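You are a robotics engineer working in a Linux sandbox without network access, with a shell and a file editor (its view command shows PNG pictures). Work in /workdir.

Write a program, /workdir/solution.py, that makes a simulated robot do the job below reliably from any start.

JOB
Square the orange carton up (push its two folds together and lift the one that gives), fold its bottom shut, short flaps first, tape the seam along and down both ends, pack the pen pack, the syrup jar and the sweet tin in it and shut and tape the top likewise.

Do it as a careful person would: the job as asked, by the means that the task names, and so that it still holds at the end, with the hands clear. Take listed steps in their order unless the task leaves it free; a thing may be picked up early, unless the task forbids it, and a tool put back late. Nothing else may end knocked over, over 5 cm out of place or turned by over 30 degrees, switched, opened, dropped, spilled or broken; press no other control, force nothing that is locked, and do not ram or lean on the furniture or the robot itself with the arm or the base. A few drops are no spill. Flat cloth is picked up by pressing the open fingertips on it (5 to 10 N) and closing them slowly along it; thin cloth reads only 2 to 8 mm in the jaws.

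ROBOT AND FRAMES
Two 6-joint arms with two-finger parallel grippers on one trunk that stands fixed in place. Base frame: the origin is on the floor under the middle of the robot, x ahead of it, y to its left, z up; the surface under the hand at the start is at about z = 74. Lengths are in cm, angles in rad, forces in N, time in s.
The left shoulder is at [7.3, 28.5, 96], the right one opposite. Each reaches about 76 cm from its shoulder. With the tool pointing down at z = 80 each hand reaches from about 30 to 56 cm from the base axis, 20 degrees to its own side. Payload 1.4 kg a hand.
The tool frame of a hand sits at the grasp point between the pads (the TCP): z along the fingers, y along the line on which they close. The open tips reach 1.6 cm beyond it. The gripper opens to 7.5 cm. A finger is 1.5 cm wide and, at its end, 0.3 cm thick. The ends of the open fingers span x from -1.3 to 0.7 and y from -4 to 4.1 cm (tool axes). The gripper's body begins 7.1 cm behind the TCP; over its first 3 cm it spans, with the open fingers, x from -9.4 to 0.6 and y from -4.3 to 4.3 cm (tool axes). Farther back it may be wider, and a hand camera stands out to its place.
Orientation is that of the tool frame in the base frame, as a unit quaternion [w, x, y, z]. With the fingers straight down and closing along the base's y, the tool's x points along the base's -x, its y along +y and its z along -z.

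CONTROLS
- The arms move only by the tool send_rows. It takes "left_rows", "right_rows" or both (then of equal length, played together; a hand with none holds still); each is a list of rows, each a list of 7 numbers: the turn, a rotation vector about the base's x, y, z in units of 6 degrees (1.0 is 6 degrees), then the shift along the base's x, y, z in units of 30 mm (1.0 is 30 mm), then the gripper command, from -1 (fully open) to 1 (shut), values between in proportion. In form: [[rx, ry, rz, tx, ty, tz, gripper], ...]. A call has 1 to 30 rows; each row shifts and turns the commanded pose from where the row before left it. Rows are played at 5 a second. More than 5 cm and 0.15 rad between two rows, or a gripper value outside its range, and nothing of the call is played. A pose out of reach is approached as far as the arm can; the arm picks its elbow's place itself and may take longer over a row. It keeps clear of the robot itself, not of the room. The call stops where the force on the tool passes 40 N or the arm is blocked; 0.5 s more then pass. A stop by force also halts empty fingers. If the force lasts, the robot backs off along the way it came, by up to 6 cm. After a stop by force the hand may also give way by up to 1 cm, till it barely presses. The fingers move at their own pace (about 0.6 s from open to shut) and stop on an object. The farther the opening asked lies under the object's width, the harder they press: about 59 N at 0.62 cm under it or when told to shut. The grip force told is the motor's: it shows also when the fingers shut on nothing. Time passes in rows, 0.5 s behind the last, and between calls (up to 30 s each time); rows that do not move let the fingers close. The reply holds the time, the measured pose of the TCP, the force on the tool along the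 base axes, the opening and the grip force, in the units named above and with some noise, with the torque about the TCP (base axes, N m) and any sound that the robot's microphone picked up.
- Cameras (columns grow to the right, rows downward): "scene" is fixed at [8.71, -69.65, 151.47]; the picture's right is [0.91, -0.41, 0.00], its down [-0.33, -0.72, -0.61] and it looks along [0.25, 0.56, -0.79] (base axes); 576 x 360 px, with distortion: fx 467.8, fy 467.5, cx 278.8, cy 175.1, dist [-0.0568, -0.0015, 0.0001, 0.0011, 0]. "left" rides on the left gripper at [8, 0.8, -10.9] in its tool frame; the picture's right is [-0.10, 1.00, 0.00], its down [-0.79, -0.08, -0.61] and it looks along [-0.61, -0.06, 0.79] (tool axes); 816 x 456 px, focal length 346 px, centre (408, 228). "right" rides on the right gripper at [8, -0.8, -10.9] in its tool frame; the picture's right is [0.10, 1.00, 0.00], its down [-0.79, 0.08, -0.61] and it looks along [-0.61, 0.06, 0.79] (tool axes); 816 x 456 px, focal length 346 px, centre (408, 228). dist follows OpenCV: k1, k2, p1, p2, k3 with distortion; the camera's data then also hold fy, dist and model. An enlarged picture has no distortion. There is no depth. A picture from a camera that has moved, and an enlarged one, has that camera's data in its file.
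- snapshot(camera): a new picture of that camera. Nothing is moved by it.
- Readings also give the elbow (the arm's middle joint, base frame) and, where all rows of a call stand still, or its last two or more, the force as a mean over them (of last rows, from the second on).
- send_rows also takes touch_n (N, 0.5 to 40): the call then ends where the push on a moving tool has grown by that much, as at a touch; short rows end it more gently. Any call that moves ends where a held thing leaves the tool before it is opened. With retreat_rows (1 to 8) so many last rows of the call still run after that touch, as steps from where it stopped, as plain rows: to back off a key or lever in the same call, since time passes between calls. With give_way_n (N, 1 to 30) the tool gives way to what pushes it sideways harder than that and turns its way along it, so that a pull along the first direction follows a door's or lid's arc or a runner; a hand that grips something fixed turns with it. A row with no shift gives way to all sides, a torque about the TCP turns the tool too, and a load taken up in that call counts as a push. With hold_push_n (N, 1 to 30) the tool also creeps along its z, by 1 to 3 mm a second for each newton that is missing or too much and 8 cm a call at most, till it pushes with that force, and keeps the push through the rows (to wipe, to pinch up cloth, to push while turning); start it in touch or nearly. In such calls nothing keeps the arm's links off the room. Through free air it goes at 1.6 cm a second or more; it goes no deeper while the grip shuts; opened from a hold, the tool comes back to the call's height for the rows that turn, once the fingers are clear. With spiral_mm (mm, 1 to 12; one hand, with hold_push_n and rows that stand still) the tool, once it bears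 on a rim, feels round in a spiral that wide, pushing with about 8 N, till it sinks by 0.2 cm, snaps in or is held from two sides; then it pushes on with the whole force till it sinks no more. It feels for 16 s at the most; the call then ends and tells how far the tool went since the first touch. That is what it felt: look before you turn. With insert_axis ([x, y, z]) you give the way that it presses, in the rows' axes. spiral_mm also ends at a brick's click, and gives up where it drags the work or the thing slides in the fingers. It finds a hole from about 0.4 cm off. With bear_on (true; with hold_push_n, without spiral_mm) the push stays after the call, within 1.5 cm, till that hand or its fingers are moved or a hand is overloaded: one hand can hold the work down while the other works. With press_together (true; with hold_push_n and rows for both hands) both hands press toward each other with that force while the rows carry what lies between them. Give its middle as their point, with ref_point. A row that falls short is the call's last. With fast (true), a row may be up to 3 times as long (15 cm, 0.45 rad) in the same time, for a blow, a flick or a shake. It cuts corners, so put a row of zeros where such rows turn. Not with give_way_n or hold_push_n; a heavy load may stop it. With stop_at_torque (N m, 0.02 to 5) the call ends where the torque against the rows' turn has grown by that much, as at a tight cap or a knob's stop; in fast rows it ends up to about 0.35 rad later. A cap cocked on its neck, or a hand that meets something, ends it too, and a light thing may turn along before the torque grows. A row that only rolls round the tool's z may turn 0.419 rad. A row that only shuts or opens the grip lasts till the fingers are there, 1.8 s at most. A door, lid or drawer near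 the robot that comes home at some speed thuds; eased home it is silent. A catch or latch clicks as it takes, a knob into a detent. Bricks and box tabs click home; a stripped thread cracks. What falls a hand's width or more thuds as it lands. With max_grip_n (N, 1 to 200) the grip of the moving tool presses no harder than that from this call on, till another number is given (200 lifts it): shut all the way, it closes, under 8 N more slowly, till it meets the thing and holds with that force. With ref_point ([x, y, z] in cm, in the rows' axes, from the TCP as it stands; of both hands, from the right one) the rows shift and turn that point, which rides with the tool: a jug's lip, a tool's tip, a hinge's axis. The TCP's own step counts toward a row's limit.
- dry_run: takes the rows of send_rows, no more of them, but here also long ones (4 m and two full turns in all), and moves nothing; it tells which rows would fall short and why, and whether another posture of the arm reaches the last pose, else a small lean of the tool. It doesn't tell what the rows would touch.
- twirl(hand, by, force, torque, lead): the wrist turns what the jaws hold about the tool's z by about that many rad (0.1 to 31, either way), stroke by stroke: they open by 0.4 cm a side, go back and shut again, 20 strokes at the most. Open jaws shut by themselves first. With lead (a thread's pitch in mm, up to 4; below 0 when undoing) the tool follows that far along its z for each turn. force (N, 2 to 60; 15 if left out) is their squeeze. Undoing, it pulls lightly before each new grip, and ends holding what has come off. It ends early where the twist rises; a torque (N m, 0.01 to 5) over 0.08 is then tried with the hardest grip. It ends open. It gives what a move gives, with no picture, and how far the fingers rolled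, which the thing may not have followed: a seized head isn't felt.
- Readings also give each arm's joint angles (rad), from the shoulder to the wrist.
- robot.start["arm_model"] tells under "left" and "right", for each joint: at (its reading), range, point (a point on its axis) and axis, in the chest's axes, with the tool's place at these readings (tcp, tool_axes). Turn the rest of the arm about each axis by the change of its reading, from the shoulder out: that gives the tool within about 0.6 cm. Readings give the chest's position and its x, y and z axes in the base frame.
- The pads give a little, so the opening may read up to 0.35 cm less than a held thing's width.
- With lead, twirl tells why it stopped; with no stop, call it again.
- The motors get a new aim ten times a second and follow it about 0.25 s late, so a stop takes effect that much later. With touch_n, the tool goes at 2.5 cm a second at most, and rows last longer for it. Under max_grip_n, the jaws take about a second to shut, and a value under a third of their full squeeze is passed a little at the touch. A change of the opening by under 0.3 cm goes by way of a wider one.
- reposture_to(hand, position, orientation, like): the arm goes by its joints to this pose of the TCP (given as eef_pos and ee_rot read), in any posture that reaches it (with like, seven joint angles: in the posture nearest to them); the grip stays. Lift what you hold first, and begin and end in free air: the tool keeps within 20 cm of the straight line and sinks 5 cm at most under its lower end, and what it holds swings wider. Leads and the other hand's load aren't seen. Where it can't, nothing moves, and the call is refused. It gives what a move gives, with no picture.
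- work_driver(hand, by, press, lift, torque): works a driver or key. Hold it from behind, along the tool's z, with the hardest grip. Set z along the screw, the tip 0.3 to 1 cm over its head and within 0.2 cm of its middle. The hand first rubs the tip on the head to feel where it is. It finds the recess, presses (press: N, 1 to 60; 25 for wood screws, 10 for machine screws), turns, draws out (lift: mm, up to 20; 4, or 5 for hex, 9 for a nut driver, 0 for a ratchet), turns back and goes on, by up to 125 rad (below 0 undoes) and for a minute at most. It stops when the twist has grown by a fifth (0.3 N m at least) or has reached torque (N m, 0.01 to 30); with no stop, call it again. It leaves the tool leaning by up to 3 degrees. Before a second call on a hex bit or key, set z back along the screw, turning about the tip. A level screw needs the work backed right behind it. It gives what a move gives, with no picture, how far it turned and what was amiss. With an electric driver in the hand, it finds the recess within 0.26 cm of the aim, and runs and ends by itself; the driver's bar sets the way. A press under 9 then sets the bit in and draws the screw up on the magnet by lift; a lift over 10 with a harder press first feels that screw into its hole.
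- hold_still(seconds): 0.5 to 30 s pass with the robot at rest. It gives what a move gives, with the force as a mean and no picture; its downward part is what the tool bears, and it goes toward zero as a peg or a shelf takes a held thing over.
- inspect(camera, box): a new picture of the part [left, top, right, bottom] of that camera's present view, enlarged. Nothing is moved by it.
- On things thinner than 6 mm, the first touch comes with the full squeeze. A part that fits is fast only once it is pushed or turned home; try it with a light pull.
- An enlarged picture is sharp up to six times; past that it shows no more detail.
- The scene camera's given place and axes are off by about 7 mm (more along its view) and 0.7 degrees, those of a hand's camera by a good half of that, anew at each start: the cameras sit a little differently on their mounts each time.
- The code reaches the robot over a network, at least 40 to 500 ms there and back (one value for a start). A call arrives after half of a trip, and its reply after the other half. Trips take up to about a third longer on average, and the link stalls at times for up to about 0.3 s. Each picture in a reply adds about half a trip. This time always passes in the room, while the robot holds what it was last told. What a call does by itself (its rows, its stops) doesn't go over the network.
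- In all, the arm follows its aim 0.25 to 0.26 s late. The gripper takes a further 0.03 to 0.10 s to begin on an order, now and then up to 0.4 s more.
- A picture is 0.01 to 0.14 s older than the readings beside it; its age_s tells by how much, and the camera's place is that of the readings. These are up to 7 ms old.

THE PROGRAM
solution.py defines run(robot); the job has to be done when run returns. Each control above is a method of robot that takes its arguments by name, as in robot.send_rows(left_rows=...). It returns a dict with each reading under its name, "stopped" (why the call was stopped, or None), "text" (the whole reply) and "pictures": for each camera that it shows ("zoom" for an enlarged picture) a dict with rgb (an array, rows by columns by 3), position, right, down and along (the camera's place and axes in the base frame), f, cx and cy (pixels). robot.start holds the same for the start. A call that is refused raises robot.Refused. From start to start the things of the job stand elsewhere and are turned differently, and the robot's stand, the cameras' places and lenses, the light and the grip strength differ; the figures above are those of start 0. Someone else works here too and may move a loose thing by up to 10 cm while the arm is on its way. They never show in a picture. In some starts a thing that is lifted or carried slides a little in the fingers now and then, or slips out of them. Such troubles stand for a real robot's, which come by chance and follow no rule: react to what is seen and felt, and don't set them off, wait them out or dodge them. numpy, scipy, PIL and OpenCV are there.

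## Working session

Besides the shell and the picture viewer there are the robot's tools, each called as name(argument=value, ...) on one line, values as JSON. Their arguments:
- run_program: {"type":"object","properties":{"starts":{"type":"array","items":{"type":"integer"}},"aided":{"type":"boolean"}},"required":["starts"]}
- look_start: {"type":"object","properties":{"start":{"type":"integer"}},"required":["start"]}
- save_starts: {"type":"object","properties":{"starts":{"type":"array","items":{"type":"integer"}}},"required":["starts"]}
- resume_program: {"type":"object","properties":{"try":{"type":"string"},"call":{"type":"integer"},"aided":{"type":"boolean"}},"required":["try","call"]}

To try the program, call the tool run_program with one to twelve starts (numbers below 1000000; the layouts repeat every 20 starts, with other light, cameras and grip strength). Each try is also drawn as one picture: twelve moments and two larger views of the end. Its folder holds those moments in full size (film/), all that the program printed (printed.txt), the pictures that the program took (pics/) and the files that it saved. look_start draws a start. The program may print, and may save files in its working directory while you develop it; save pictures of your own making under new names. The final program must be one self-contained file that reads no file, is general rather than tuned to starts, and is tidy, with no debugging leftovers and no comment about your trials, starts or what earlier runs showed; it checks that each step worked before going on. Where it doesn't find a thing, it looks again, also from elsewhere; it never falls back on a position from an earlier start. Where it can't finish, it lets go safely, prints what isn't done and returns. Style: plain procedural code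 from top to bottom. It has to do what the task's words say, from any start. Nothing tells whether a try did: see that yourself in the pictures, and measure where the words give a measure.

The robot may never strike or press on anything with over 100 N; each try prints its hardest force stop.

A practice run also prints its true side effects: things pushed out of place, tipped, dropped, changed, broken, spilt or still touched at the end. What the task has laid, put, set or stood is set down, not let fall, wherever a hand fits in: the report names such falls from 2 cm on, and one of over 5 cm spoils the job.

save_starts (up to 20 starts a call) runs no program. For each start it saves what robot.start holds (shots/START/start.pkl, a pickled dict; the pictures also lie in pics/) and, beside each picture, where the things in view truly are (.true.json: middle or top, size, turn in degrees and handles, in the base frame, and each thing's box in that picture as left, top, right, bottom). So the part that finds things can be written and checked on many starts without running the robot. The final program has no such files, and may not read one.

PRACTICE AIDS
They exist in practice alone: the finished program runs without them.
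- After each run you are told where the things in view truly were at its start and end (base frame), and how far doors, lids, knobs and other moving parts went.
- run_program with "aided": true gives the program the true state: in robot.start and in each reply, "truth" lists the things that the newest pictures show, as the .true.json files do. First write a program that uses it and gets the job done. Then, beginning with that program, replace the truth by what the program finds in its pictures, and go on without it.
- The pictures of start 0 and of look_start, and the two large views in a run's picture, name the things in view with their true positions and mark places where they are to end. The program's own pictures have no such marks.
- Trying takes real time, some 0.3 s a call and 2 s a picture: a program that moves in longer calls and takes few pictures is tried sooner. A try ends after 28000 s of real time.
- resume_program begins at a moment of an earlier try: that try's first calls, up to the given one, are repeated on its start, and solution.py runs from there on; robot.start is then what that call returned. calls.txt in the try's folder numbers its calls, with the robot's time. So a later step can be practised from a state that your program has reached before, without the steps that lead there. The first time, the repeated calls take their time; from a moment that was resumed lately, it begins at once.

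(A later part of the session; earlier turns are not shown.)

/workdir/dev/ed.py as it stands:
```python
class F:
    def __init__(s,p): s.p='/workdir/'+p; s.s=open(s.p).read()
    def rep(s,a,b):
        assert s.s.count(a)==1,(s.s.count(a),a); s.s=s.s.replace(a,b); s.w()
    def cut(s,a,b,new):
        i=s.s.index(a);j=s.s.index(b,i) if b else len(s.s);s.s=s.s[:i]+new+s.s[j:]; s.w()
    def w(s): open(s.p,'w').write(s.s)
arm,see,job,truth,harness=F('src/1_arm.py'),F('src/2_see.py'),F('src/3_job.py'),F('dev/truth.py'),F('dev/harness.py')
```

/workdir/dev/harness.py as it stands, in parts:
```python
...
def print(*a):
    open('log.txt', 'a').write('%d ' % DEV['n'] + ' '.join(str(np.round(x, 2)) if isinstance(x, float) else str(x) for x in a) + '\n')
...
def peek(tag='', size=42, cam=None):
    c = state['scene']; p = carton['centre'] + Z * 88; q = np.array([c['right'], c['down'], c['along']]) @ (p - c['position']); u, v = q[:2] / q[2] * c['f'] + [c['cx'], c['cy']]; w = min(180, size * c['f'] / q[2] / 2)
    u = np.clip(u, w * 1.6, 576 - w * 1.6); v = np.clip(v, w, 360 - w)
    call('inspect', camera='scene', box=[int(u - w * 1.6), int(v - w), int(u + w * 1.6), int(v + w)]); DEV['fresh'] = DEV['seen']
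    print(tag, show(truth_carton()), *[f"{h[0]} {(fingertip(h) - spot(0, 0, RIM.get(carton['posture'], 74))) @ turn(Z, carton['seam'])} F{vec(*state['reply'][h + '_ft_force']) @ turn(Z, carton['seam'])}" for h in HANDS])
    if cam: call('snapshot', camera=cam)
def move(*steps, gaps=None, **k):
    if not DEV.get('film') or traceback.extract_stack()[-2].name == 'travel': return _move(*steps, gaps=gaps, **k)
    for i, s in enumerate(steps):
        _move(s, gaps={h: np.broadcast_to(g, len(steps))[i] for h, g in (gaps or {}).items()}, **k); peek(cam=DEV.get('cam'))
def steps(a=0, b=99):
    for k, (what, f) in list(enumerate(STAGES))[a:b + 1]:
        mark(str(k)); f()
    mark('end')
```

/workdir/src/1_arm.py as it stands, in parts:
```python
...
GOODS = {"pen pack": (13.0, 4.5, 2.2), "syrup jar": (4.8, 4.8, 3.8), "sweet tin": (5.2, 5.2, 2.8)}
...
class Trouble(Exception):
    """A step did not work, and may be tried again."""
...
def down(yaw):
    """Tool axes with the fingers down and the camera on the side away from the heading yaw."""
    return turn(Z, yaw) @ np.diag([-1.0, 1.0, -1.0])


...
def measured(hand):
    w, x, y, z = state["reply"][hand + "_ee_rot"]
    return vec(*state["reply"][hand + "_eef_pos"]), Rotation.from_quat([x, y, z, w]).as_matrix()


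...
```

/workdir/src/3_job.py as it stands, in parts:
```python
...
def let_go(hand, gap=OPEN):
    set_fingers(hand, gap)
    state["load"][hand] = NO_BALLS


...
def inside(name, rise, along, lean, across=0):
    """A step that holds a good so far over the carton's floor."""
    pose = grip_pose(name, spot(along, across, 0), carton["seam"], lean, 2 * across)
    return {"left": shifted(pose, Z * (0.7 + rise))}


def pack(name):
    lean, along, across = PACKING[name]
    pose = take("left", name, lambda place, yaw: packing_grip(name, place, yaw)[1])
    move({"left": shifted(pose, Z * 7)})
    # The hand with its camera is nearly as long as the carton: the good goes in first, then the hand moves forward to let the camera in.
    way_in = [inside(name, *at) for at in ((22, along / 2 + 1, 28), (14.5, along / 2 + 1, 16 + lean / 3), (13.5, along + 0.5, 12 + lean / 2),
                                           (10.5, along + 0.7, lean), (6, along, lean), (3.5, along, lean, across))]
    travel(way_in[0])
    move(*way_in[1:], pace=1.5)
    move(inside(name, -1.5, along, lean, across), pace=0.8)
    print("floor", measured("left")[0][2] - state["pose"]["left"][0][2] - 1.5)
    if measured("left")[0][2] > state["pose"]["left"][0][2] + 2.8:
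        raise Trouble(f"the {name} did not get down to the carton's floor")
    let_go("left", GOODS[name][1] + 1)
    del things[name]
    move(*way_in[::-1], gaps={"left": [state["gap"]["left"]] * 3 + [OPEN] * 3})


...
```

View /workdir/v/a.png

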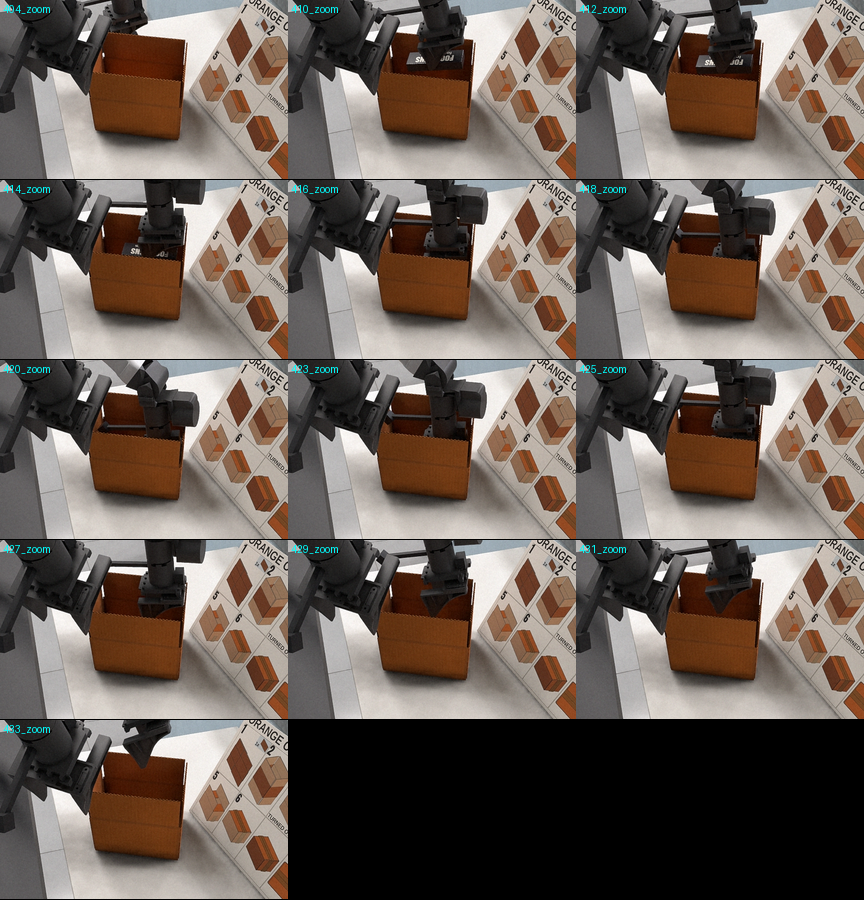

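```bash
cd /workdir && cat > /tmp/e.py <<'E'
from ed import *
job.cut('''    move(inside(name, -1.5, along, lean, across), pace=0.8)''','''    let_go("left", GOODS[name][1] + 1)''','''    # The camera may catch on the near wall and the wrist may come to rest on the far flap, so the hand feels its way down.
    for ahead, tilt, allowed in ((0, 0, 1.1), (0.9, 0, 1.1), (0.7, 5, 1.5), (-0.5, 4, 2.1)):
        with suppress(Trouble):
            move(inside(name, -1.5, along + ahead, lean + tilt, across), pace=0.8)
        height = measured("left")[0][2] - inside(name, 0, along, lean, across)["left"][0][2]
        print("floor", height)
        if height < allowed:
            break
    else:
        raise Trouble(f"the {name} did not get down to the carton's floor")
''')
harness.rep("def steps(a=0","""_back_off = back_off
def back_off():
    try: peek('trouble', 55)
    except Exception: pass
    _back_off()
def steps(a=0""")
E
./py /tmp/e.py; echo "def experiment(): steps()" | ./mk
```

```text
(no output)
```

run_program(starts=[25,47,21,44,53,40,46,49,50,51,52,54], aided=true)

```text
start 25: the program ran to its end; ended at 2173 s after 1233 calls; force stops 0; side effects: none; picture: runs/079_start25/film.png
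truly, at the start (base frame, cm): orange carton middle [48.9, -13.7, 74.2], turned -81.0 degrees; pen pack middle [61.1, 6.4, 75.1], turned -178.0 degrees; orange carton inside top [44.0, -14.5, 81.8], turned -81.0 degrees; syrup jar middle [50.7, 20.3, 75.9], turned 130.0 degrees; sweet tin middle [47.5, 2.7, 75.4], turned -25.0 degrees; orange carton left bottom flap middle [39.6, -12.2, 74.8], turned to 0.0 degrees (shut 90.0, open 0.0); orange carton front bottom flap middle [39.7, -15.2, 74.2], turned to 0.0 degrees (shut 90.0, open 0.0); orange carton back bottom flap middle [42.1, -30.0, 75.1], turned to 0.0 degrees (shut 90.0, open 0.0); orange carton left wall middle [48.5, -10.7, 74.8], turned to 2.0 degrees (shut 90.0, open 0.0); orange carton back wall middle [51.3, -28.5, 75.1], turned to 178.0 degrees (shut 90.0, open 0.0); orange carton left top flap middle [57.3, -9.3, 74.8], turned to 0.0 degrees (shut 90.0, open 0.0); orange carton front top flap middle [58.2, -12.2, 74.2], turned to 0.0 degrees (shut 90.0, open 0.0); orange carton back top flap middle [60.6, -27.0, 75.1], turned to 0.0 degrees (shut 90.0, open 0.0)
truly, at the end (base frame, cm): orange carton middle [45.1, 6.5, 87.1], turned 158.0 degrees; pen pack middle [39.4, 20.1, 75.1], turned -179.0 degrees; orange carton inside top [42.2, -0.6, 92.1], turned 158.0 degrees; syrup jar middle [50.7, 20.3, 75.9], turned 130.0 degrees; sweet tin middle [57.3, 16.3, 75.4], turned -8.0 degrees; orange carton left wall middle [51.8, -4.5, 87.1], turned to 87.4 degrees (shut 90.0, open 0.0); orange carton left bottom flap middle [48.3, -2.9, 92.2], turned to 91.8 degrees (shut 90.0, open 0.0); orange carton back wall middle [38.7, -7.4, 87.1], turned to 92.6 degrees (shut 90.0, open 0.0); orange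 carton left top flap middle [51.8, -4.5, 78.2], turned to -0.0 degrees (shut 90.0, open 0.0); orange carton back bottom flap middle [40.1, -3.9, 92.7], turned to 90.0 degrees (shut 90.0, open 0.0); orange carton back top flap middle [38.7, -7.4, 77.8], turned to 0.9 degrees (shut 90.0, open 0.0); orange carton front bottom flap middle [43.6, 3.0, 92.7], turned to 90.3 degrees (shut 90.0, open 0.0); orange carton right bottom flap middle [35.4, 2.0, 92.2], turned to 92.4 degrees (shut 90.0, open 0.0); orange carton front top flap middle [44.9, 6.3, 77.8], turned to 4.0 degrees (shut 90.0, open 0.0); orange carton right wall middle [32.0, 3.6, 87.1], turned to 87.4 degrees (shut 90.0, open 0.0); orange carton right top flap middle [32.0, 3.6, 78.2], turned to 0.1 degrees (shut 90.0, open 0.0)
truly, parts that move: orange carton left bottom flap turns from 90 (shut) to 0 (open) degrees: 0 at the start, -14.2 to 172 on the way, 91.8 at the end; orange carton front bottom flap turns from 90 (shut) to 0 (open) degrees: 0 at the start, -9.1 to 90.4 on the way, 90.3 at the end; orange carton back bottom flap turns from 90 (shut) to 0 (open) degrees: 0 at the start, -7.8 to 90.4 on the way, 90 at the end; orange carton left wall turns from 90 (shut) to 0 (open) degrees: 2 at the start, 2 to 127.6 on the way, 87.4 at the end; orange carton back wall turns from 90 (shut) to 0 (open) degrees: 178 at the start, 52.4 to 178 on the way, 92.6 at the end; orange carton left top flap turns from 90 (shut) to 0 (open) degrees: 0 at the start, 0 to 0 on the way, -0 at the end; orange carton front top flap turns from 90 (shut) to 0 (open) degrees: 0 at the start, -0.1 to 15.3 on the way, 4 at the end; orange carton back top flap turns from 90 (shut) to 0 (open) degrees: 0 at the start, -10.2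 to 3.1 on the way, 0.9 at the end

start 47: the program ran to its end; ended at 1497 s after 865 calls; force stops 0; side effects: none; picture: runs/079_start47/film.png
truly, at the start (base frame, cm): pen pack middle [39.1, -0.4, 75.1], turned -37.0 degrees; orange carton inside top [23.8, -23.8, 81.8], turned -70.0 degrees; syrup jar middle [26.9, 6.9, 75.9], turned 147.0 degrees; sweet tin middle [53.7, 8.9, 75.4], turned 131.0 degrees; orange carton left wall middle [27.5, -19.3, 74.8], turned to 2.0 degrees (shut 90.0, open 0.0); orange carton back wall middle [33.6, -36.2, 75.1], turned to 178.0 degrees (shut 90.0, open 0.0); orange carton front bottom flap middle [19.7, -25.4, 74.2], turned to 0.0 degrees (shut 90.0, open 0.0); orange carton left bottom flap middle [19.0, -22.4, 74.8], turned to 0.0 degrees (shut 90.0, open 0.0); orange carton back bottom flap middle [24.8, -39.4, 75.1], turned to 0.0 degrees (shut 90.0, open 0.0); orange carton front top flap middle [37.3, -18.9, 74.2], turned to 0.0 degrees (shut 90.0, open 0.0); orange carton left top flap middle [35.9, -16.2, 74.8], turned to 0.0 degrees (shut 90.0, open 0.0); orange carton back top flap middle [42.4, -33.0, 75.1], turned to 0.0 degrees (shut 90.0, open 0.0); leaflet middle [63.9, -21.9, 87.3], turned -97.0 degrees
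truly, at the end (base frame, cm): orange carton middle [44.5, 8.0, 87.1], turned 154.0 degrees; pen pack middle [42.4, 20.9, 75.1], turned 0.0 degrees; orange carton inside top [41.0, 1.2, 92.1], turned 154.0 degrees; syrup jar middle [30.1, 21.1, 75.9], turned 176.0 degrees; sweet tin middle [57.5, 21.1, 75.4], turned 145.0 degrees; orange carton left wall middle [50.3, -3.5, 87.1], turned to 87.7 degrees (shut 90.0, open 0.0); orange carton left bottom flap middle [47.0, -1.7, 92.0], turned to 95.4 degrees (shut 90.0, open 0.0); orange carton left top flap middle [50.3, -3.5, 78.2], turned to -0.0 degrees (shut 90.0, open 0.0); orange carton back wall middle [37.1, -5.5, 87.1], turned to 92.3 degrees (shut 90.0, open 0.0); leaflet middle [66.2, -21.6, 87.3], turned -91.0 degrees; orange carton back bottom flap middle [38.8, -2.0, 92.7], turned to 90.1 degrees (shut 90.0, open 0.0); orange carton back top flap middle [37.1, -5.4, 77.8], turned to 0.4 degrees (shut 90.0, open 0.0); orange carton front bottom flap middle [42.8, 4.6, 92.7], turned to 90.5 degrees (shut 90.0, open 0.0); orange carton right bottom flap middle [34.6, 4.2, 92.1], turned to 92.7 degrees (shut 90.0, open 0.0); orange carton right wall middle [31.2, 6.1, 87.1], turned to 87.7 degrees (shut 90.0, open 0.0); orange carton front top flap middle [44.4, 8.0, 77.8], turned to 0.9 degrees (shut 90.0, open 0.0)
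truly, parts that move: orange carton left wall turns from 90 (shut) to 0 (open) degrees: 2 at the start, 2 to 132.6 on the way, 87.7 at the end; orange carton back wall turns from 90 (shut) to 0 (open) degrees: 178 at the start, 47.4 to 178 on the way, 92.3 at the end; orange carton front bottom flap turns from 90 (shut) to 0 (open) degrees: 0 at the start, -9 to 90.5 on the way, 90.5 at the end; orange carton left bottom flap turns from 90 (shut) to 0 (open) degrees: 0 at the start, -15.5 to 172 on the way, 95.4 at the end; orange carton back bottom flap turns from 90 (shut) to 0 (open) degrees: 0 at the start, -5.6 to 90.4 on the way, 90.1 at the end; orange carton front top flap turns from 90 (shut) to 0 (open) degrees: 0 at the start, -1.4 to 8.8 on the way, 0.9 at the end; orange carton left top flap turns from 90 (shut) to 0 (open) degrees: 0 at the start, 0 to 0 on the way, -0 at the end; orange carton back top flap turns from 90 (shut) to 0 (open) degrees: 0 at the start, -3.8 to 2.8 on the way, 0.4 at the end

start 21: the program ran to its end; ended at 1391 s after 666 calls; force stops 0; side effects: none; picture: runs/079_start21/film.png
truly, at the start (base frame, cm): orange carton middle [40.6, -15.3, 74.2], turned -101.0 degrees; pen pack middle [53.8, 8.3, 75.1], turned -105.0 degrees; orange carton inside top [35.7, -14.3, 81.8], turned -101.0 degrees; syrup jar middle [54.1, 28.2, 75.9], turned 59.0 degrees; sweet tin middle [42.8, 4.9, 75.4], turned -177.0 degrees; orange carton left bottom flap middle [32.3, -10.6, 74.8], turned to 0.0 degrees (shut 90.0, open 0.0); orange carton left wall middle [41.1, -12.3, 74.8], turned to 2.0 degrees (shut 90.0, open 0.0); orange carton front bottom flap middle [31.4, -13.5, 74.2], turned to 0.0 degrees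 (shut 90.0, open 0.0); orange carton back bottom flap middle [28.5, -28.2, 75.1], turned to 0.0 degrees (shut 90.0, open 0.0); orange carton back wall middle [37.8, -30.0, 75.1], turned to 178.0 degrees (shut 90.0, open 0.0); orange carton left top flap middle [50.0, -14.0, 74.8], turned to 0.0 degrees (shut 90.0, open 0.0); orange carton front top flap middle [49.8, -17.0, 74.2], turned to 0.0 degrees (shut 90.0, open 0.0); orange carton right bottom flap middle [28.4, -31.3, 74.4], turned to -0.0 degrees (shut 90.0, open 0.0); orange carton right wall middle [37.2, -33.0, 74.4], turned to 2.0 degrees (shut 90.0, open 0.0); orange carton back top flap middle [47.0, -31.7, 75.1], turned to 0.0 degrees (shut 90.0, open 0.0); orange carton right top flap middle [46.0, -34.6, 74.4], turned to -0.0 degrees (shut 90.0, open 0.0)
truly, at the end (base frame, cm): orange carton middle [43.2, 7.2, 79.7], turned -32.0 degrees; red tape gun middle [47.2, -55.2, 76.9], turned 22.0 degrees; orange carton left top flap middle [33.7, 4.3, 84.9], turned to 90.0 degrees (shut 90.0, open 0.0); orange carton left wall middle [30.4, 6.1, 79.7], turned to 87.4 degrees (shut 90.0, open 0.0); orange carton front top flap middle [41.2, 4.0, 85.3], turned to 90.3 degrees (shut 90.0, open 0.0); orange carton back top flap middle [37.7, -2.9, 85.3], turned to 90.2 degrees (shut 90.0, open 0.0); orange carton back wall middle [35.7, -6.2, 79.7], turned to 92.6 degrees (shut 90.0, open 0.0); orange carton right wall middle [48.5, -5.1, 79.7], turned to 87.4 degrees (shut 90.0, open 0.0)
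truly, parts that move: orange carton left bottom flap turns from 90 (shut) to 0 (open) degrees: 0 at the start, -5.2 to 172 on the way, 89.7 at the end; orange carton left wall turns from 90 (shut) to 0 (open) degrees: 2 at the start, 2 to 130.3 on the way, 87.4 at the end; orange carton front bottom flap turns from 90 (shut) to 0 (open) degrees: 0 at the start, -7.7 to 90.4 on the way, 90 at the end; orange carton back bottom flap turns from 90 (shut) to 0 (open) degrees: 0 at the start, -6.4 to 90.3 on the way, 90 at the end; orange carton back wall turns from 90 (shut) to 0 (open) degrees: 178 at the start, 49.7 to 178 on the way, 92.6 at the end; orange carton left top flap turns from 90 (shut) to 0 (open) degrees: 0 at the start, -1.7 to 159.6 on the way, 90 at the end; orange carton front top flap turns from 90 (shut) to 0 (open) degrees: 0 at the start, -7.3 to 90.3 on the way, 90.3 at the end; orange carton right bottom flap turns from 90 (shut) to 0 (open) degrees: -0 at the start, -0 to 164.1 on the way, 89.7 at the end

start 44: the program ran to its end; ended at 1716 s after 772 calls; force stops 0; side effects: none; picture: runs/079_start44/film.png
truly, at the start (base frame, cm): pen pack middle [37.7, 11.9, 75.1], turned -137.0 degrees; orange carton inside top [34.1, -8.8, 81.8], turned -95.0 degrees; syrup jar middle [63.6, 18.1, 75.9], turned -62.0 degrees; sweet tin middle [55.0, 23.4, 75.4], turned 67.0 degrees; orange carton front bottom flap middle [29.7, -8.5, 74.2], turned to 0.0 degrees (shut 90.0, open 0.0); orange carton left bottom flap middle [30.3, -5.5, 74.8], turned to 0.0 degrees (shut 90.0, open 0.0); orange carton back bottom flap middle [28.4, -23.4, 75.1], turned to 0.0 degrees (shut 90.0, open 0.0); orange carton left wall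 middle [39.3, -6.2, 74.8], turned to 2.0 degrees (shut 90.0, open 0.0); orange carton back wall middle [37.8, -24.2, 75.1], turned to 178.0 degrees (shut 90.0, open 0.0); orange carton right bottom flap middle [28.6, -26.4, 74.4], turned to -0.0 degrees (shut 90.0, open 0.0); orange carton right wall middle [37.5, -27.2, 74.4], turned to 2.0 degrees (shut 90.0, open 0.0); orange carton left top flap middle [48.2, -7.0, 74.8], turned to 0.0 degrees (shut 90.0, open 0.0); orange carton front top flap middle [48.4, -10.0, 74.2], turned to 0.0 degrees (shut 90.0, open 0.0); orange carton back top flap middle [47.1, -25.0, 75.1], turned to 0.0 degrees (shut 90.0, open 0.0); orange carton right top flap middle [46.5, -27.9, 74.4], turned to -0.0 degrees (shut 90.0, open 0.0); leaflet middle [70.4, -11.5, 87.3], turned -79.0 degrees
truly, at the end (base frame, cm): orange carton middle [44.7, 7.9, 87.1], turned 153.0 degrees; pen pack middle [41.1, 24.5, 75.1], turned 180.0 degrees; orange carton inside top [41.2, 1.1, 92.1], turned 153.0 degrees; syrup jar middle [52.5, 16.8, 75.9], turned -65.0 degrees; sweet tin middle [55.0, 23.4, 75.4], turned 67.0 degrees; orange carton left wall middle [50.4, -3.7, 87.1], turned to 87.6 degrees (shut 90.0, open 0.0); orange carton left bottom flap middle [47.1, -1.8, 92.0], turned to 94.7 degrees (shut 90.0, open 0.0); orange carton left top flap middle [50.4, -3.7, 78.2], turned to 0.0 degrees (shut 90.0, open 0.0); orange carton back wall middle [37.2, -5.5, 87.1], turned to 92.4 degrees (shut 90.0, open 0.0); orange carton back bottom flap middle [38.9, -2.1, 92.7], turned to 90.2 degrees (shut 90.0, open 0.0); leaflet middle [70.4, -11.5, 87.3], turned -79.0 degrees; orange carton back top flap middle [37.2, -5.4, 77.8], turned to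 0.5 degrees (shut 90.0, open 0.0); orange carton front bottom flap middle [43.0, 4.5, 92.7], turned to 90.4 degrees (shut 90.0, open 0.0); orange carton right bottom flap middle [34.8, 4.2, 92.1], turned to 93.1 degrees (shut 90.0, open 0.0); orange carton right wall middle [31.4, 6.1, 87.1], turned to 87.6 degrees (shut 90.0, open 0.0); orange carton front top flap middle [44.7, 7.9, 77.8], turned to 0.5 degrees (shut 90.0, open 0.0)
truly, parts that move: orange carton front bottom flap turns from 90 (shut) to 0 (open) degrees: 0 at the start, -9.2 to 90.4 on the way, 90.4 at the end; orange carton left bottom flap turns from 90 (shut) to 0 (open) degrees: 0 at the start, -13.5 to 172 on the way, 94.7 at the end; orange carton back bottom flap turns from 90 (shut) to 0 (open) degrees: 0 at the start, -12.1 to 90.4 on the way, 90.2 at the end; orange carton left wall turns from 90 (shut) to 0 (open) degrees: 2 at the start, 2 to 135 on the way, 87.6 at the end; orange carton back wall turns from 90 (shut) to 0 (open) degrees: 178 at the start, 45 to 178 on the way, 92.4 at the end; orange carton right bottom flap turns from 90 (shut) to 0 (open) degrees: -0 at the start, -0 to 172 on the way, 93.1 at the end; orange carton right wall turns from 90 (shut) to 0 (open) degrees: 2 at the start, 2 to 135 on the way, 87.6 at the end; orange carton left top flap turns from 90 (shut) to 0 (open) degrees: 0 at the start, 0 to 0 on the way, 0 at the end

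start 53: the program ran to its end; ended at 1272 s after 657 calls; force stops 0; side effects: none; picture: runs/079_start53/film.png
truly, at the start (base frame, cm): orange carton middle [31.0, -22.0, 74.2], turned -111.0 degrees; pen pack middle [38.6, 19.8, 75.1], turned 7.0 degrees; orange carton inside top [26.4, -20.3, 81.8], turned -111.0 degrees; syrup jar middle [20.5, 9.9, 75.9], turned -8.0 degrees; sweet tin middle [32.1, 3.2, 75.4], turned -7.0 degrees; orange carton left wall middle [32.1, -19.2, 74.8], turned to 2.0 degrees (shut 90.0, open 0.0); orange carton back wall middle [25.6, -36.0, 75.1], turned to 178.0 degrees (shut 90.0, open 0.0); orange carton front bottom flap middle [22.3, -18.7, 74.2], turned to 0.0 degrees (shut 90.0, open 0.0); orange carton left bottom flap middle [23.7, -16.0, 74.8], turned to 0.0 degrees (shut 90.0, open 0.0); orange carton front top flap middle [39.8, -25.4, 74.2], turned to 0.0 degrees (shut 90.0, open 0.0); orange carton back bottom flap middle [16.9, -32.6, 75.1], turned to 0.0 degrees (shut 90.0, open 0.0); orange carton left top flap middle [40.5, -22.5, 74.8], turned to 0.0 degrees (shut 90.0, open 0.0); orange carton back top flap middle [34.4, -39.4, 75.1], turned to 0.0 degrees (shut 90.0, open 0.0); orange carton right wall middle [24.5, -38.8, 74.4], turned to 2.0 degrees (shut 90.0, open 0.0); orange carton right bottom flap middle [16.1, -35.6, 74.4], turned to -0.0 degrees (shut 90.0, open 0.0); orange carton right top flap middle [32.9, -42.1, 74.4], turned to -0.0 degrees (shut 90.0, open 0.0)
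truly, at the end (base frame, cm): orange carton middle [44.2, 7.7, 87.1], turned 154.0 degrees; pen pack middle [38.6, 19.8, 75.1], turned 7.0 degrees; orange carton inside top [40.8, 0.8, 92.1], turned 154.0 degrees; syrup jar middle [52.0, 20.4, 75.9], turned 30.0 degrees; sweet tin middle [57.4, 14.4, 75.4], turned 20.0 degrees; orange carton left wall middle [50.1, -3.8, 87.1], turned to 87.4 degrees (shut 90.0, open 0.0); orange carton left bottom flap middle [46.7, -1.9, 92.1], turned to 93.5 degrees (shut 90.0, open 0.0); orange carton left top flap middle [50.1, -3.8, 78.2], turned to 0.0 degrees (shut 90.0, open 0.0); leaflet middle [64.7, -23.6, 87.3], turned -84.0 degrees; orange carton back wall middle [36.8, -5.8, 87.1], turned to 92.6 degrees (shut 90.0, open 0.0); orange carton back bottom flap middle [38.5, -2.3, 92.7], turned to 90.3 degrees (shut 90.0, open 0.0); orange carton back top flap middle [36.9, -5.7, 77.8], turned to 1.7 degrees (shut 90.0, open 0.0); orange carton front bottom flap middle [42.5, 4.3, 92.7], turned to 90.4 degrees (shut 90.0, open 0.0); orange carton right bottom flap middle [34.3, 3.9, 92.2], turned to 91.8 degrees (shut 90.0, open 0.0); orange carton right wall middle [30.9, 5.7, 87.1], turned to 87.4 degrees (shut 90.0, open 0.0); orange carton front top flap middle [44.2, 7.8, 77.8], turned to -0.8 degrees (shut 90.0, open 0.0)
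truly, parts that move: orange carton left wall turns from 90 (shut) to 0 (open) degrees: 2 at the start, 2 to 131.2 on the way, 87.4 at the end; orange carton back wall turns from 90 (shut) to 0 (open) degrees: 178 at the start, 48.8 to 178 on the way, 92.6 at the end; orange carton front bottom flap turns from 90 (shut) to 0 (open) degrees: 0 at the start, -6.6 to 90.4 on the way, 90.4 at the end; orange carton left bottom flap turns from 90 (shut) to 0 (open) degrees: 0 at the start, -10.7 to 172 on the way, 93.5 at the end; orange carton front top flap turns from 90 (shut) to 0 (open) degrees: 0 at the start, -1.2 to 4.7 on the way, -0.8 at the end; orange carton back bottom flap turns from 90 (shut) to 0 (open) degrees: 0 at the start, -13.9 to 90.4 on the way, 90.3 at the end; orange carton left top flap turns from 90 (shut) to 0 (open) degrees: 0 at the start, 0 to 0 on the way, 0 at the end; orange carton back top flap turns from 90 (shut) to 0 (open) degrees: 0 at the start, -0.4 to 3.1 on the way, 1.7 at the end

start 40: the program ran to its end; ended at 19 s after 15 calls; force stops 0; side effects: none; picture: runs/079_start40/film.png
truly, at the start (base frame, cm): orange carton middle [31.5, -17.5, 74.2], turned -90.0 degrees; pen pack middle [38.4, 0.1, 75.1], turned -3.0 degrees; orange carton inside top [26.5, -17.5, 81.8], turned -90.0 degrees; syrup jar middle [19.3, 6.8, 75.9], turned 12.0 degrees; sweet tin middle [32.1, 18.5, 75.4], turned 17.0 degrees; orange carton back wall middle [31.5, -32.5, 75.1], turned to 178.0 degrees (shut 90.0, open 0.0); orange carton right wall middle [31.5, -35.5, 74.4], turned to 2.0 degrees (shut 90.0, open 0.0); orange carton back top flap middle [40.9, -32.5, 75.1], turned to 0.0 degrees (shut 90.0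, open 0.0); orange carton back bottom flap middle [22.1, -32.5, 75.1], turned to 0.0 degrees (shut 90.0, open 0.0); orange carton right top flap middle [40.5, -35.5, 74.4], turned to -0.0 degrees (shut 90.0, open 0.0); orange carton right bottom flap middle [22.5, -35.5, 74.4], turned to -0.0 degrees (shut 90.0, open 0.0); orange carton left wall middle [31.5, -14.5, 74.8], turned to 2.0 degrees (shut 90.0, open 0.0); orange carton front top flap middle [40.9, -17.5, 74.2], turned to 0.0 degrees (shut 90.0, open 0.0); orange carton front bottom flap middle [22.1, -17.5, 74.2], turned to 0.0 degrees (shut 90.0, open 0.0); orange carton left bottom flap middle [22.5, -14.5, 74.8], turned to 0.0 degrees (shut 90.0, open 0.0); orange carton left top flap middle [40.5, -14.5, 74.8], turned to 0.0 degrees (shut 90.0, open 0.0)
truly, at the end (base frame, cm): orange carton middle [31.5, -17.5, 74.2], turned -90.0 degrees; pen pack middle [38.4, 0.1, 75.1], turned -3.0 degrees; orange carton inside top [26.5, -17.5, 81.8], turned -90.0 degrees; syrup jar middle [19.3, 6.8, 75.9], turned 12.0 degrees; sweet tin middle [32.1, 18.5, 75.4], turned 17.0 degrees; orange carton left bottom flap middle [22.5, -14.5, 74.8], turned to 0.0 degrees (shut 90.0, open 0.0); orange carton right bottom flap middle [22.5, -35.5, 74.4], turned to -0.0 degrees (shut 90.0, open 0.0); orange carton back bottom flap middle [22.1, -32.5, 75.1], turned to 0.0 degrees (shut 90.0, open 0.0); orange carton front bottom flap middle [22.1, -17.5, 74.2], turned to 0.0 degrees (shut 90.0, open 0.0); orange carton left wall middle [31.5, -14.5, 74.8], turned to 2.0 degrees (shut 90.0, open 0.0); orange carton right wall middle [31.5, -35.5, 74.4], turned to 2.0 degrees (shut 90.0, open 0.0); orange carton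 back wall middle [31.5, -32.5, 75.1], turned to 178.0 degrees (shut 90.0, open 0.0); red tape gun middle [34.9, -58.8, 76.9], turned 5.0 degrees; orange carton right top flap middle [40.5, -35.5, 74.4], turned to -0.0 degrees (shut 90.0, open 0.0); orange carton left top flap middle [40.5, -14.5, 74.8], turned to 0.0 degrees (shut 90.0, open 0.0); orange carton back top flap middle [40.9, -32.5, 75.1], turned to 0.0 degrees (shut 90.0, open 0.0)
truly, parts that move: orange carton back wall turns from 90 (shut) to 0 (open) degrees: 178 at the start, 178 to 178 on the way, 178 at the end; orange carton right wall turns from 90 (shut) to 0 (open) degrees: 2 at the start, 2 to 2 on the way, 2 at the end; orange carton back top flap turns from 90 (shut) to 0 (open) degrees: 0 at the start, 0 to 0 on the way, 0 at the end; orange carton back bottom flap turns from 90 (shut) to 0 (open) degrees: 0 at the start, 0 to 0 on the way, 0 at the end; orange carton right top flap turns from 90 (shut) to 0 (open) degrees: -0 at the start, -0 to -0 on the way, -0 at the end; orange carton right bottom flap turns from 90 (shut) to 0 (open) degrees: -0 at the start, -0 to -0 on the way, -0 at the end; orange carton left wall turns from 90 (shut) to 0 (open) degrees: 2 at the start, 2 to 2 on the way, 2 at the end; orange carton front top flap turns from 90 (shut) to 0 (open) degrees: 0 at the start, 0 to 0 on the way, 0 at the end

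start 46: the program ran to its end; ended at 1358 s after 745 calls; force stops 0; side effects: none; picture: runs/079_start46/film.png
truly, at the start (base frame, cm): orange carton middle [42.8, -22.3, 74.2], turned -102.0 degrees; pen pack middle [59.3, 13.6, 75.1], turned -83.0 degrees; orange carton inside top [37.9, -21.3, 81.8], turned -102.0 degrees; syrup jar middle [34.2, 9.0, 75.9], turned 12.0 degrees; sweet tin middle [57.2, -6.3, 75.4], turned -74.0 degrees; orange carton back bottom flap middle [30.4, -35.0, 75.1], turned to 0.0 degrees (shut 90.0, open 0.0); orange carton front bottom flap middle [33.6, -20.3, 74.2], turned to 0.0 degrees (shut 90.0, open 0.0); orange carton right bottom flap middle [30.1, -38.0, 74.4], turned to -0.0 degrees (shut 90.0, open 0.0); orange carton back wall middle [39.5, -37.0, 75.1], turned to 178.0 degrees (shut 90.0, open 0.0); orange carton left bottom flap middle [34.6, -17.5, 74.8], turned to 0.0 degrees (shut 90.0, open 0.0); orange carton right wall middle [38.9, -39.9, 74.4], turned to 2.0 degrees (shut 90.0, open 0.0); orange carton left wall middle [43.4, -19.4, 74.8], turned to 2.0 degrees (shut 90.0, open 0.0); orange carton back top flap middle [48.7, -39.0, 75.1], turned to 0.0 degrees (shut 90.0, open 0.0); orange carton front top flap middle [51.9, -24.4, 74.2], turned to 0.0 degrees (shut 90.0, open 0.0); orange carton left top flap middle [52.2, -21.3, 74.8], turned to 0.0 degrees (shut 90.0, open 0.0); red tape gun middle [53.7, -62.3, 76.9], turned 29.0 degrees
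truly, at the end (base frame, cm): orange carton middle [44.0, 8.8, 79.7], turned -29.0 degrees; sweet tin middle [47.4, 1.5, 76.1], turned -68.0 degrees; red tape gun middle [54.4, -61.5, 76.9], turned 34.0 degrees; orange carton left top flap middle [34.6, 5.3, 84.9], turned to 89.8 degrees (shut 90.0, open 0.0); orange carton left wall middle [31.2, 6.9, 79.7], turned to 87.4 degrees (shut 90.0, open 0.0); orange carton front top flap middle [42.1, 5.4, 85.3], turned to 89.9 degrees (shut 90.0, open 0.0); orange carton back top flap middle [39.0, -1.7, 85.3], turned to 90.1 degrees (shut 90.0, open 0.0); orange carton left bottom flap middle [34.6, 5.3, 74.5], turned to 89.7 degrees (shut 90.0, open 0.0); orange carton right top flap middle [46.5, -1.6, 84.9], turned to 90.0 degrees (shut 90.0, open 0.0); orange carton front bottom flap middle [42.1, 5.4, 74.2], turned to 90.0 degrees (shut 90.0, open 0.0); orange carton back wall middle [37.2, -5.0, 79.7], turned to 92.6 degrees (shut 90.0, open 0.0); orange carton back bottom flap middle [39.0, -1.7, 74.2], turned to 90.0 degrees (shut 90.0, open 0.0); orange carton right wall middle [50.0, -3.3, 79.7], turned to 87.4 degrees (shut 90.0, open 0.0); orange carton right bottom flap middle [46.5, -1.6, 74.5], turned to 89.7 degrees (shut 90.0, open 0.0)
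truly, parts that move: orange carton back bottom flap turns from 90 (shut) to 0 (open) degrees: 0 at the start, -11.2 to 90.4 on the way, 90 at the end; orange carton front bottom flap turns from 90 (shut) to 0 (open) degrees: 0 at the start, -4.9 to 90.4 on the way, 90 at the end; orange carton right bottom flap turns from 90 (shut) to 0 (open) degrees: -0 at the start, -0 to 166.7 on the way, 89.7 at the end; orange carton back wall turns from 90 (shut) to 0 (open) degrees: 178 at the start, 45.3 to 178 on the way, 92.6 at the end; orange carton left bottom flap turns from 90 (shut) to 0 (open) degrees: 0 at the start, -12.4 to 172 on the way, 89.7 at the end; orange carton right wall turns from 90 (shut) to 0 (open) degrees: 2 at the start, 2 to 134.7 on the way, 87.4 at the end; orange carton left wall turns from 90 (shut) to 0 (open) degrees: 2 at the start, 2 to 134.7 on the way, 87.4 at the end; orange carton back top flap turns from 90 (shut) to 0 (open) degrees: 0 at the start, -1 to 90.3 on the way, 90.1 at the end

start 49: the program ran to its end; ended at 1347 s after 615 calls; force stops 0; side effects: none; picture: runs/079_start49/film.png
truly, at the start (base frame, cm): orange carton middle [46.4, -10.3, 74.2], turned -78.0 degrees; pen pack middle [53.3, 9.0, 75.1], turned -11.0 degrees; orange carton inside top [41.5, -11.3, 81.8], turned -78.0 degrees; syrup jar middle [43.1, 26.4, 75.9], turned 117.0 degrees; sweet tin middle [44.4, 18.4, 75.4], turned 14.0 degrees; orange carton front bottom flap middle [37.2, -12.3, 74.2], turned to 0.0 degrees (shut 90.0, open 0.0); orange carton left bottom flap middle [36.9, -9.2, 74.8], turned to 0.0 degrees (shut 90.0, open 0.0); orange carton back bottom flap middle [40.3, -26.9, 75.1], turned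 to 0.0 degrees (shut 90.0, open 0.0); orange carton left wall middle [45.7, -7.4, 74.8], turned to 2.0 degrees (shut 90.0, open 0.0); orange carton right bottom flap middle [41.3, -29.8, 74.4], turned to -0.0 degrees (shut 90.0, open 0.0); orange carton back wall middle [49.4, -25.0, 75.1], turned to 178.0 degrees (shut 90.0, open 0.0); orange carton right wall middle [50.1, -27.9, 74.4], turned to 2.0 degrees (shut 90.0, open 0.0); orange carton left top flap middle [54.5, -5.5, 74.8], turned to 0.0 degrees (shut 90.0, open 0.0); orange carton front top flap middle [55.5, -8.4, 74.2], turned to 0.0 degrees (shut 90.0, open 0.0); orange carton back top flap middle [58.6, -23.0, 75.1], turned to 0.0 degrees (shut 90.0, open 0.0); orange carton right top flap middle [58.9, -26.1, 74.4], turned to -0.0 degrees (shut 90.0, open 0.0)
truly, at the end (base frame, cm): orange carton middle [43.2, 8.6, 87.1], turned 155.0 degrees; pen pack middle [52.1, 27.2, 75.1], turned -59.0 degrees; orange carton inside top [40.0, 1.7, 92.1], turned 155.0 degrees; sweet tin middle [44.4, 18.4, 75.4], turned 14.0 degrees; orange carton left wall middle [49.4, -2.7, 87.1], turned to 87.5 degrees (shut 90.0, open 0.0); orange carton left bottom flap middle [46.0, -0.9, 92.2], turned to 92.5 degrees (shut 90.0, open 0.0); orange carton left top flap middle [49.4, -2.7, 78.2], turned to 0.0 degrees (shut 90.0, open 0.0); orange carton back wall middle [36.2, -5.0, 87.1], turned to 92.5 degrees (shut 90.0, open 0.0); orange carton back bottom flap middle [37.8, -1.6, 92.7], turned to 90.2 degrees (shut 90.0, open 0.0); orange carton back top flap middle [36.2, -5.0, 77.8], turned to 0.1 degrees (shut 90.0, open 0.0); orange carton front bottom flap middle [41.6, 5.2, 92.7], turned to 90.4 degrees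 (shut 90.0, open 0.0); orange carton right bottom flap middle [33.4, 4.5, 92.2], turned to 92.2 degrees (shut 90.0, open 0.0); orange carton right wall middle [30.0, 6.3, 87.1], turned to 87.5 degrees (shut 90.0, open 0.0); leaflet middle [76.5, -14.5, 87.3], turned -81.0 degrees; orange carton front top flap middle [43.2, 8.6, 77.8], turned to 1.1 degrees (shut 90.0, open 0.0); red tape gun middle [39.1, -44.3, 76.9], turned 43.0 degrees
truly, parts that move: orange carton front bottom flap turns from 90 (shut) to 0 (open) degrees: 0 at the start, -7.2 to 90.4 on the way, 90.4 at the end; orange carton left bottom flap turns from 90 (shut) to 0 (open) degrees: 0 at the start, -12.3 to 172 on the way, 92.5 at the end; orange carton back bottom flap turns from 90 (shut) to 0 (open) degrees: 0 at the start, -7.4 to 90.4 on the way, 90.2 at the end; orange carton left wall turns from 90 (shut) to 0 (open) degrees: 2 at the start, 2 to 131.4 on the way, 87.5 at the end; orange carton right bottom flap turns from 90 (shut) to 0 (open) degrees: -0 at the start, -0 to 172 on the way, 92.2 at the end; orange carton back wall turns from 90 (shut) to 0 (open) degrees: 178 at the start, 48.6 to 178 on the way, 92.5 at the end; orange carton right wall turns from 90 (shut) to 0 (open) degrees: 2 at the start, 2 to 131.4 on the way, 87.5 at the end; orange carton left top flap turns from 90 (shut) to 0 (open) degrees: 0 at the start, 0 to 0 on the way, 0 at the end

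start 50: the program ran to its end; ended at 993 s after 506 calls; force stops 0; side effects: none; picture: runs/079_start50/film.png
truly, at the start (base frame, cm): pen pack middle [51.5, 17.4, 75.1], turned 95.0 degrees; orange carton inside top [31.0, -19.8, 81.8], turned -109.0 degrees; syrup jar middle [51.6, -2.0, 75.9], turned 129.0 degrees; sweet tin middle [29.8, 8.3, 75.4], turned 45.0 degrees; orange carton front bottom flap middle [26.8, -18.3, 74.2], turned to 0.0 degrees (shut 90.0, open 0.0); orange carton left wall middle [36.6, -18.5, 74.8], turned to 2.0 degrees (shut 90.0, open 0.0); orange carton left bottom flap middle [28.1, -15.6, 74.8], turned to 0.0 degrees (shut 90.0, open 0.0); orange carton back wall middle [30.8, -35.6, 75.1], turned to 178.0 degrees (shut 90.0, open 0.0); orange carton back bottom flap middle [21.9, -32.5, 75.1], turned to 0.0 degrees (shut 90.0, open 0.0); orange carton right wall middle [29.8, -38.4, 74.4], turned to 2.0 degrees (shut 90.0, open 0.0); orange carton right bottom flap middle [21.3, -35.5, 74.4], turned to -0.0 degrees (shut 90.0, open 0.0); orange carton left top flap middle [45.2, -21.5, 74.8], turned to 0.0 degrees (shut 90.0, open 0.0); orange carton front top flap middle [44.5, -24.4, 74.2], turned to 0.0 degrees (shut 90.0, open 0.0); orange carton back top flap middle [39.7, -38.6, 75.1], turned to 0.0 degrees (shut 90.0, open 0.0); orange carton right top flap middle [38.3, -41.3, 74.4], turned to -0.0 degrees (shut 90.0, open 0.0); red tape gun middle [37.1, -57.8, 76.9], turned -2.0 degrees
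truly, at the end (base frame, cm): orange carton middle [43.5, 7.9, 79.7], turned -28.0 degrees; red tape gun middle [37.8, -56.9, 76.9], turned -3.0 degrees; orange carton left top flap middle [34.2, 4.3, 84.9], turned to 90.9 degrees (shut 90.0, open 0.0); orange carton left wall middle [30.8, 5.9, 79.7], turned to 87.4 degrees (shut 90.0, open 0.0); orange carton front top flap middle [41.8, 4.6, 85.3], turned to 89.4 degrees (shut 90.0, open 0.0); orange carton back top flap middle [38.7, -2.6, 85.3], turned to 90.2 degrees (shut 90.0, open 0.0); orange carton right top flap middle [46.3, -2.4, 84.7], turned to 92.8 degrees (shut 90.0, open 0.0); orange carton back wall middle [37.0, -6.0, 79.8], turned to 92.6 degrees (shut 90.0, open 0.0)
truly, parts that move: orange carton front bottom flap turns from 90 (shut) to 0 (open) degrees: 0 at the start, -6.3 to 90.4 on the way, 89.9 at the end; orange carton left wall turns from 90 (shut) to 0 (open) degrees: 2 at the start, 2 to 131.8 on the way, 87.4 at the end; orange carton left bottom flap turns from 90 (shut) to 0 (open) degrees: 0 at the start, -7.3 to 172 on the way, 89.7 at the end; orange carton back wall turns from 90 (shut) to 0 (open) degrees: 178 at the start, 48.2 to 178 on the way, 92.6 at the end; orange carton back bottom flap turns from 90 (shut) to 0 (open) degrees: 0 at the start, -5.3 to 90.4 on the way, 89.9 at the end; orange carton right wall turns from 90 (shut) to 0 (open) degrees: 2 at the start, 2 to 131.8 on the way, 87.4 at the end; orange carton right bottom flap turns from 90 (shut) to 0 (open) degrees: -0 at the start, -0 to 172 on the way, 89.7 at the end; orange carton left top flap turns from 90 (shut) to 0 (open) degrees: 0 at the start, 0 to 172 on the way, 90.9 at the end

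start 51: the program ran to its end; ended at 1728 s after 998 calls; force stops 0; side effects: none; picture: runs/079_start51/film.png
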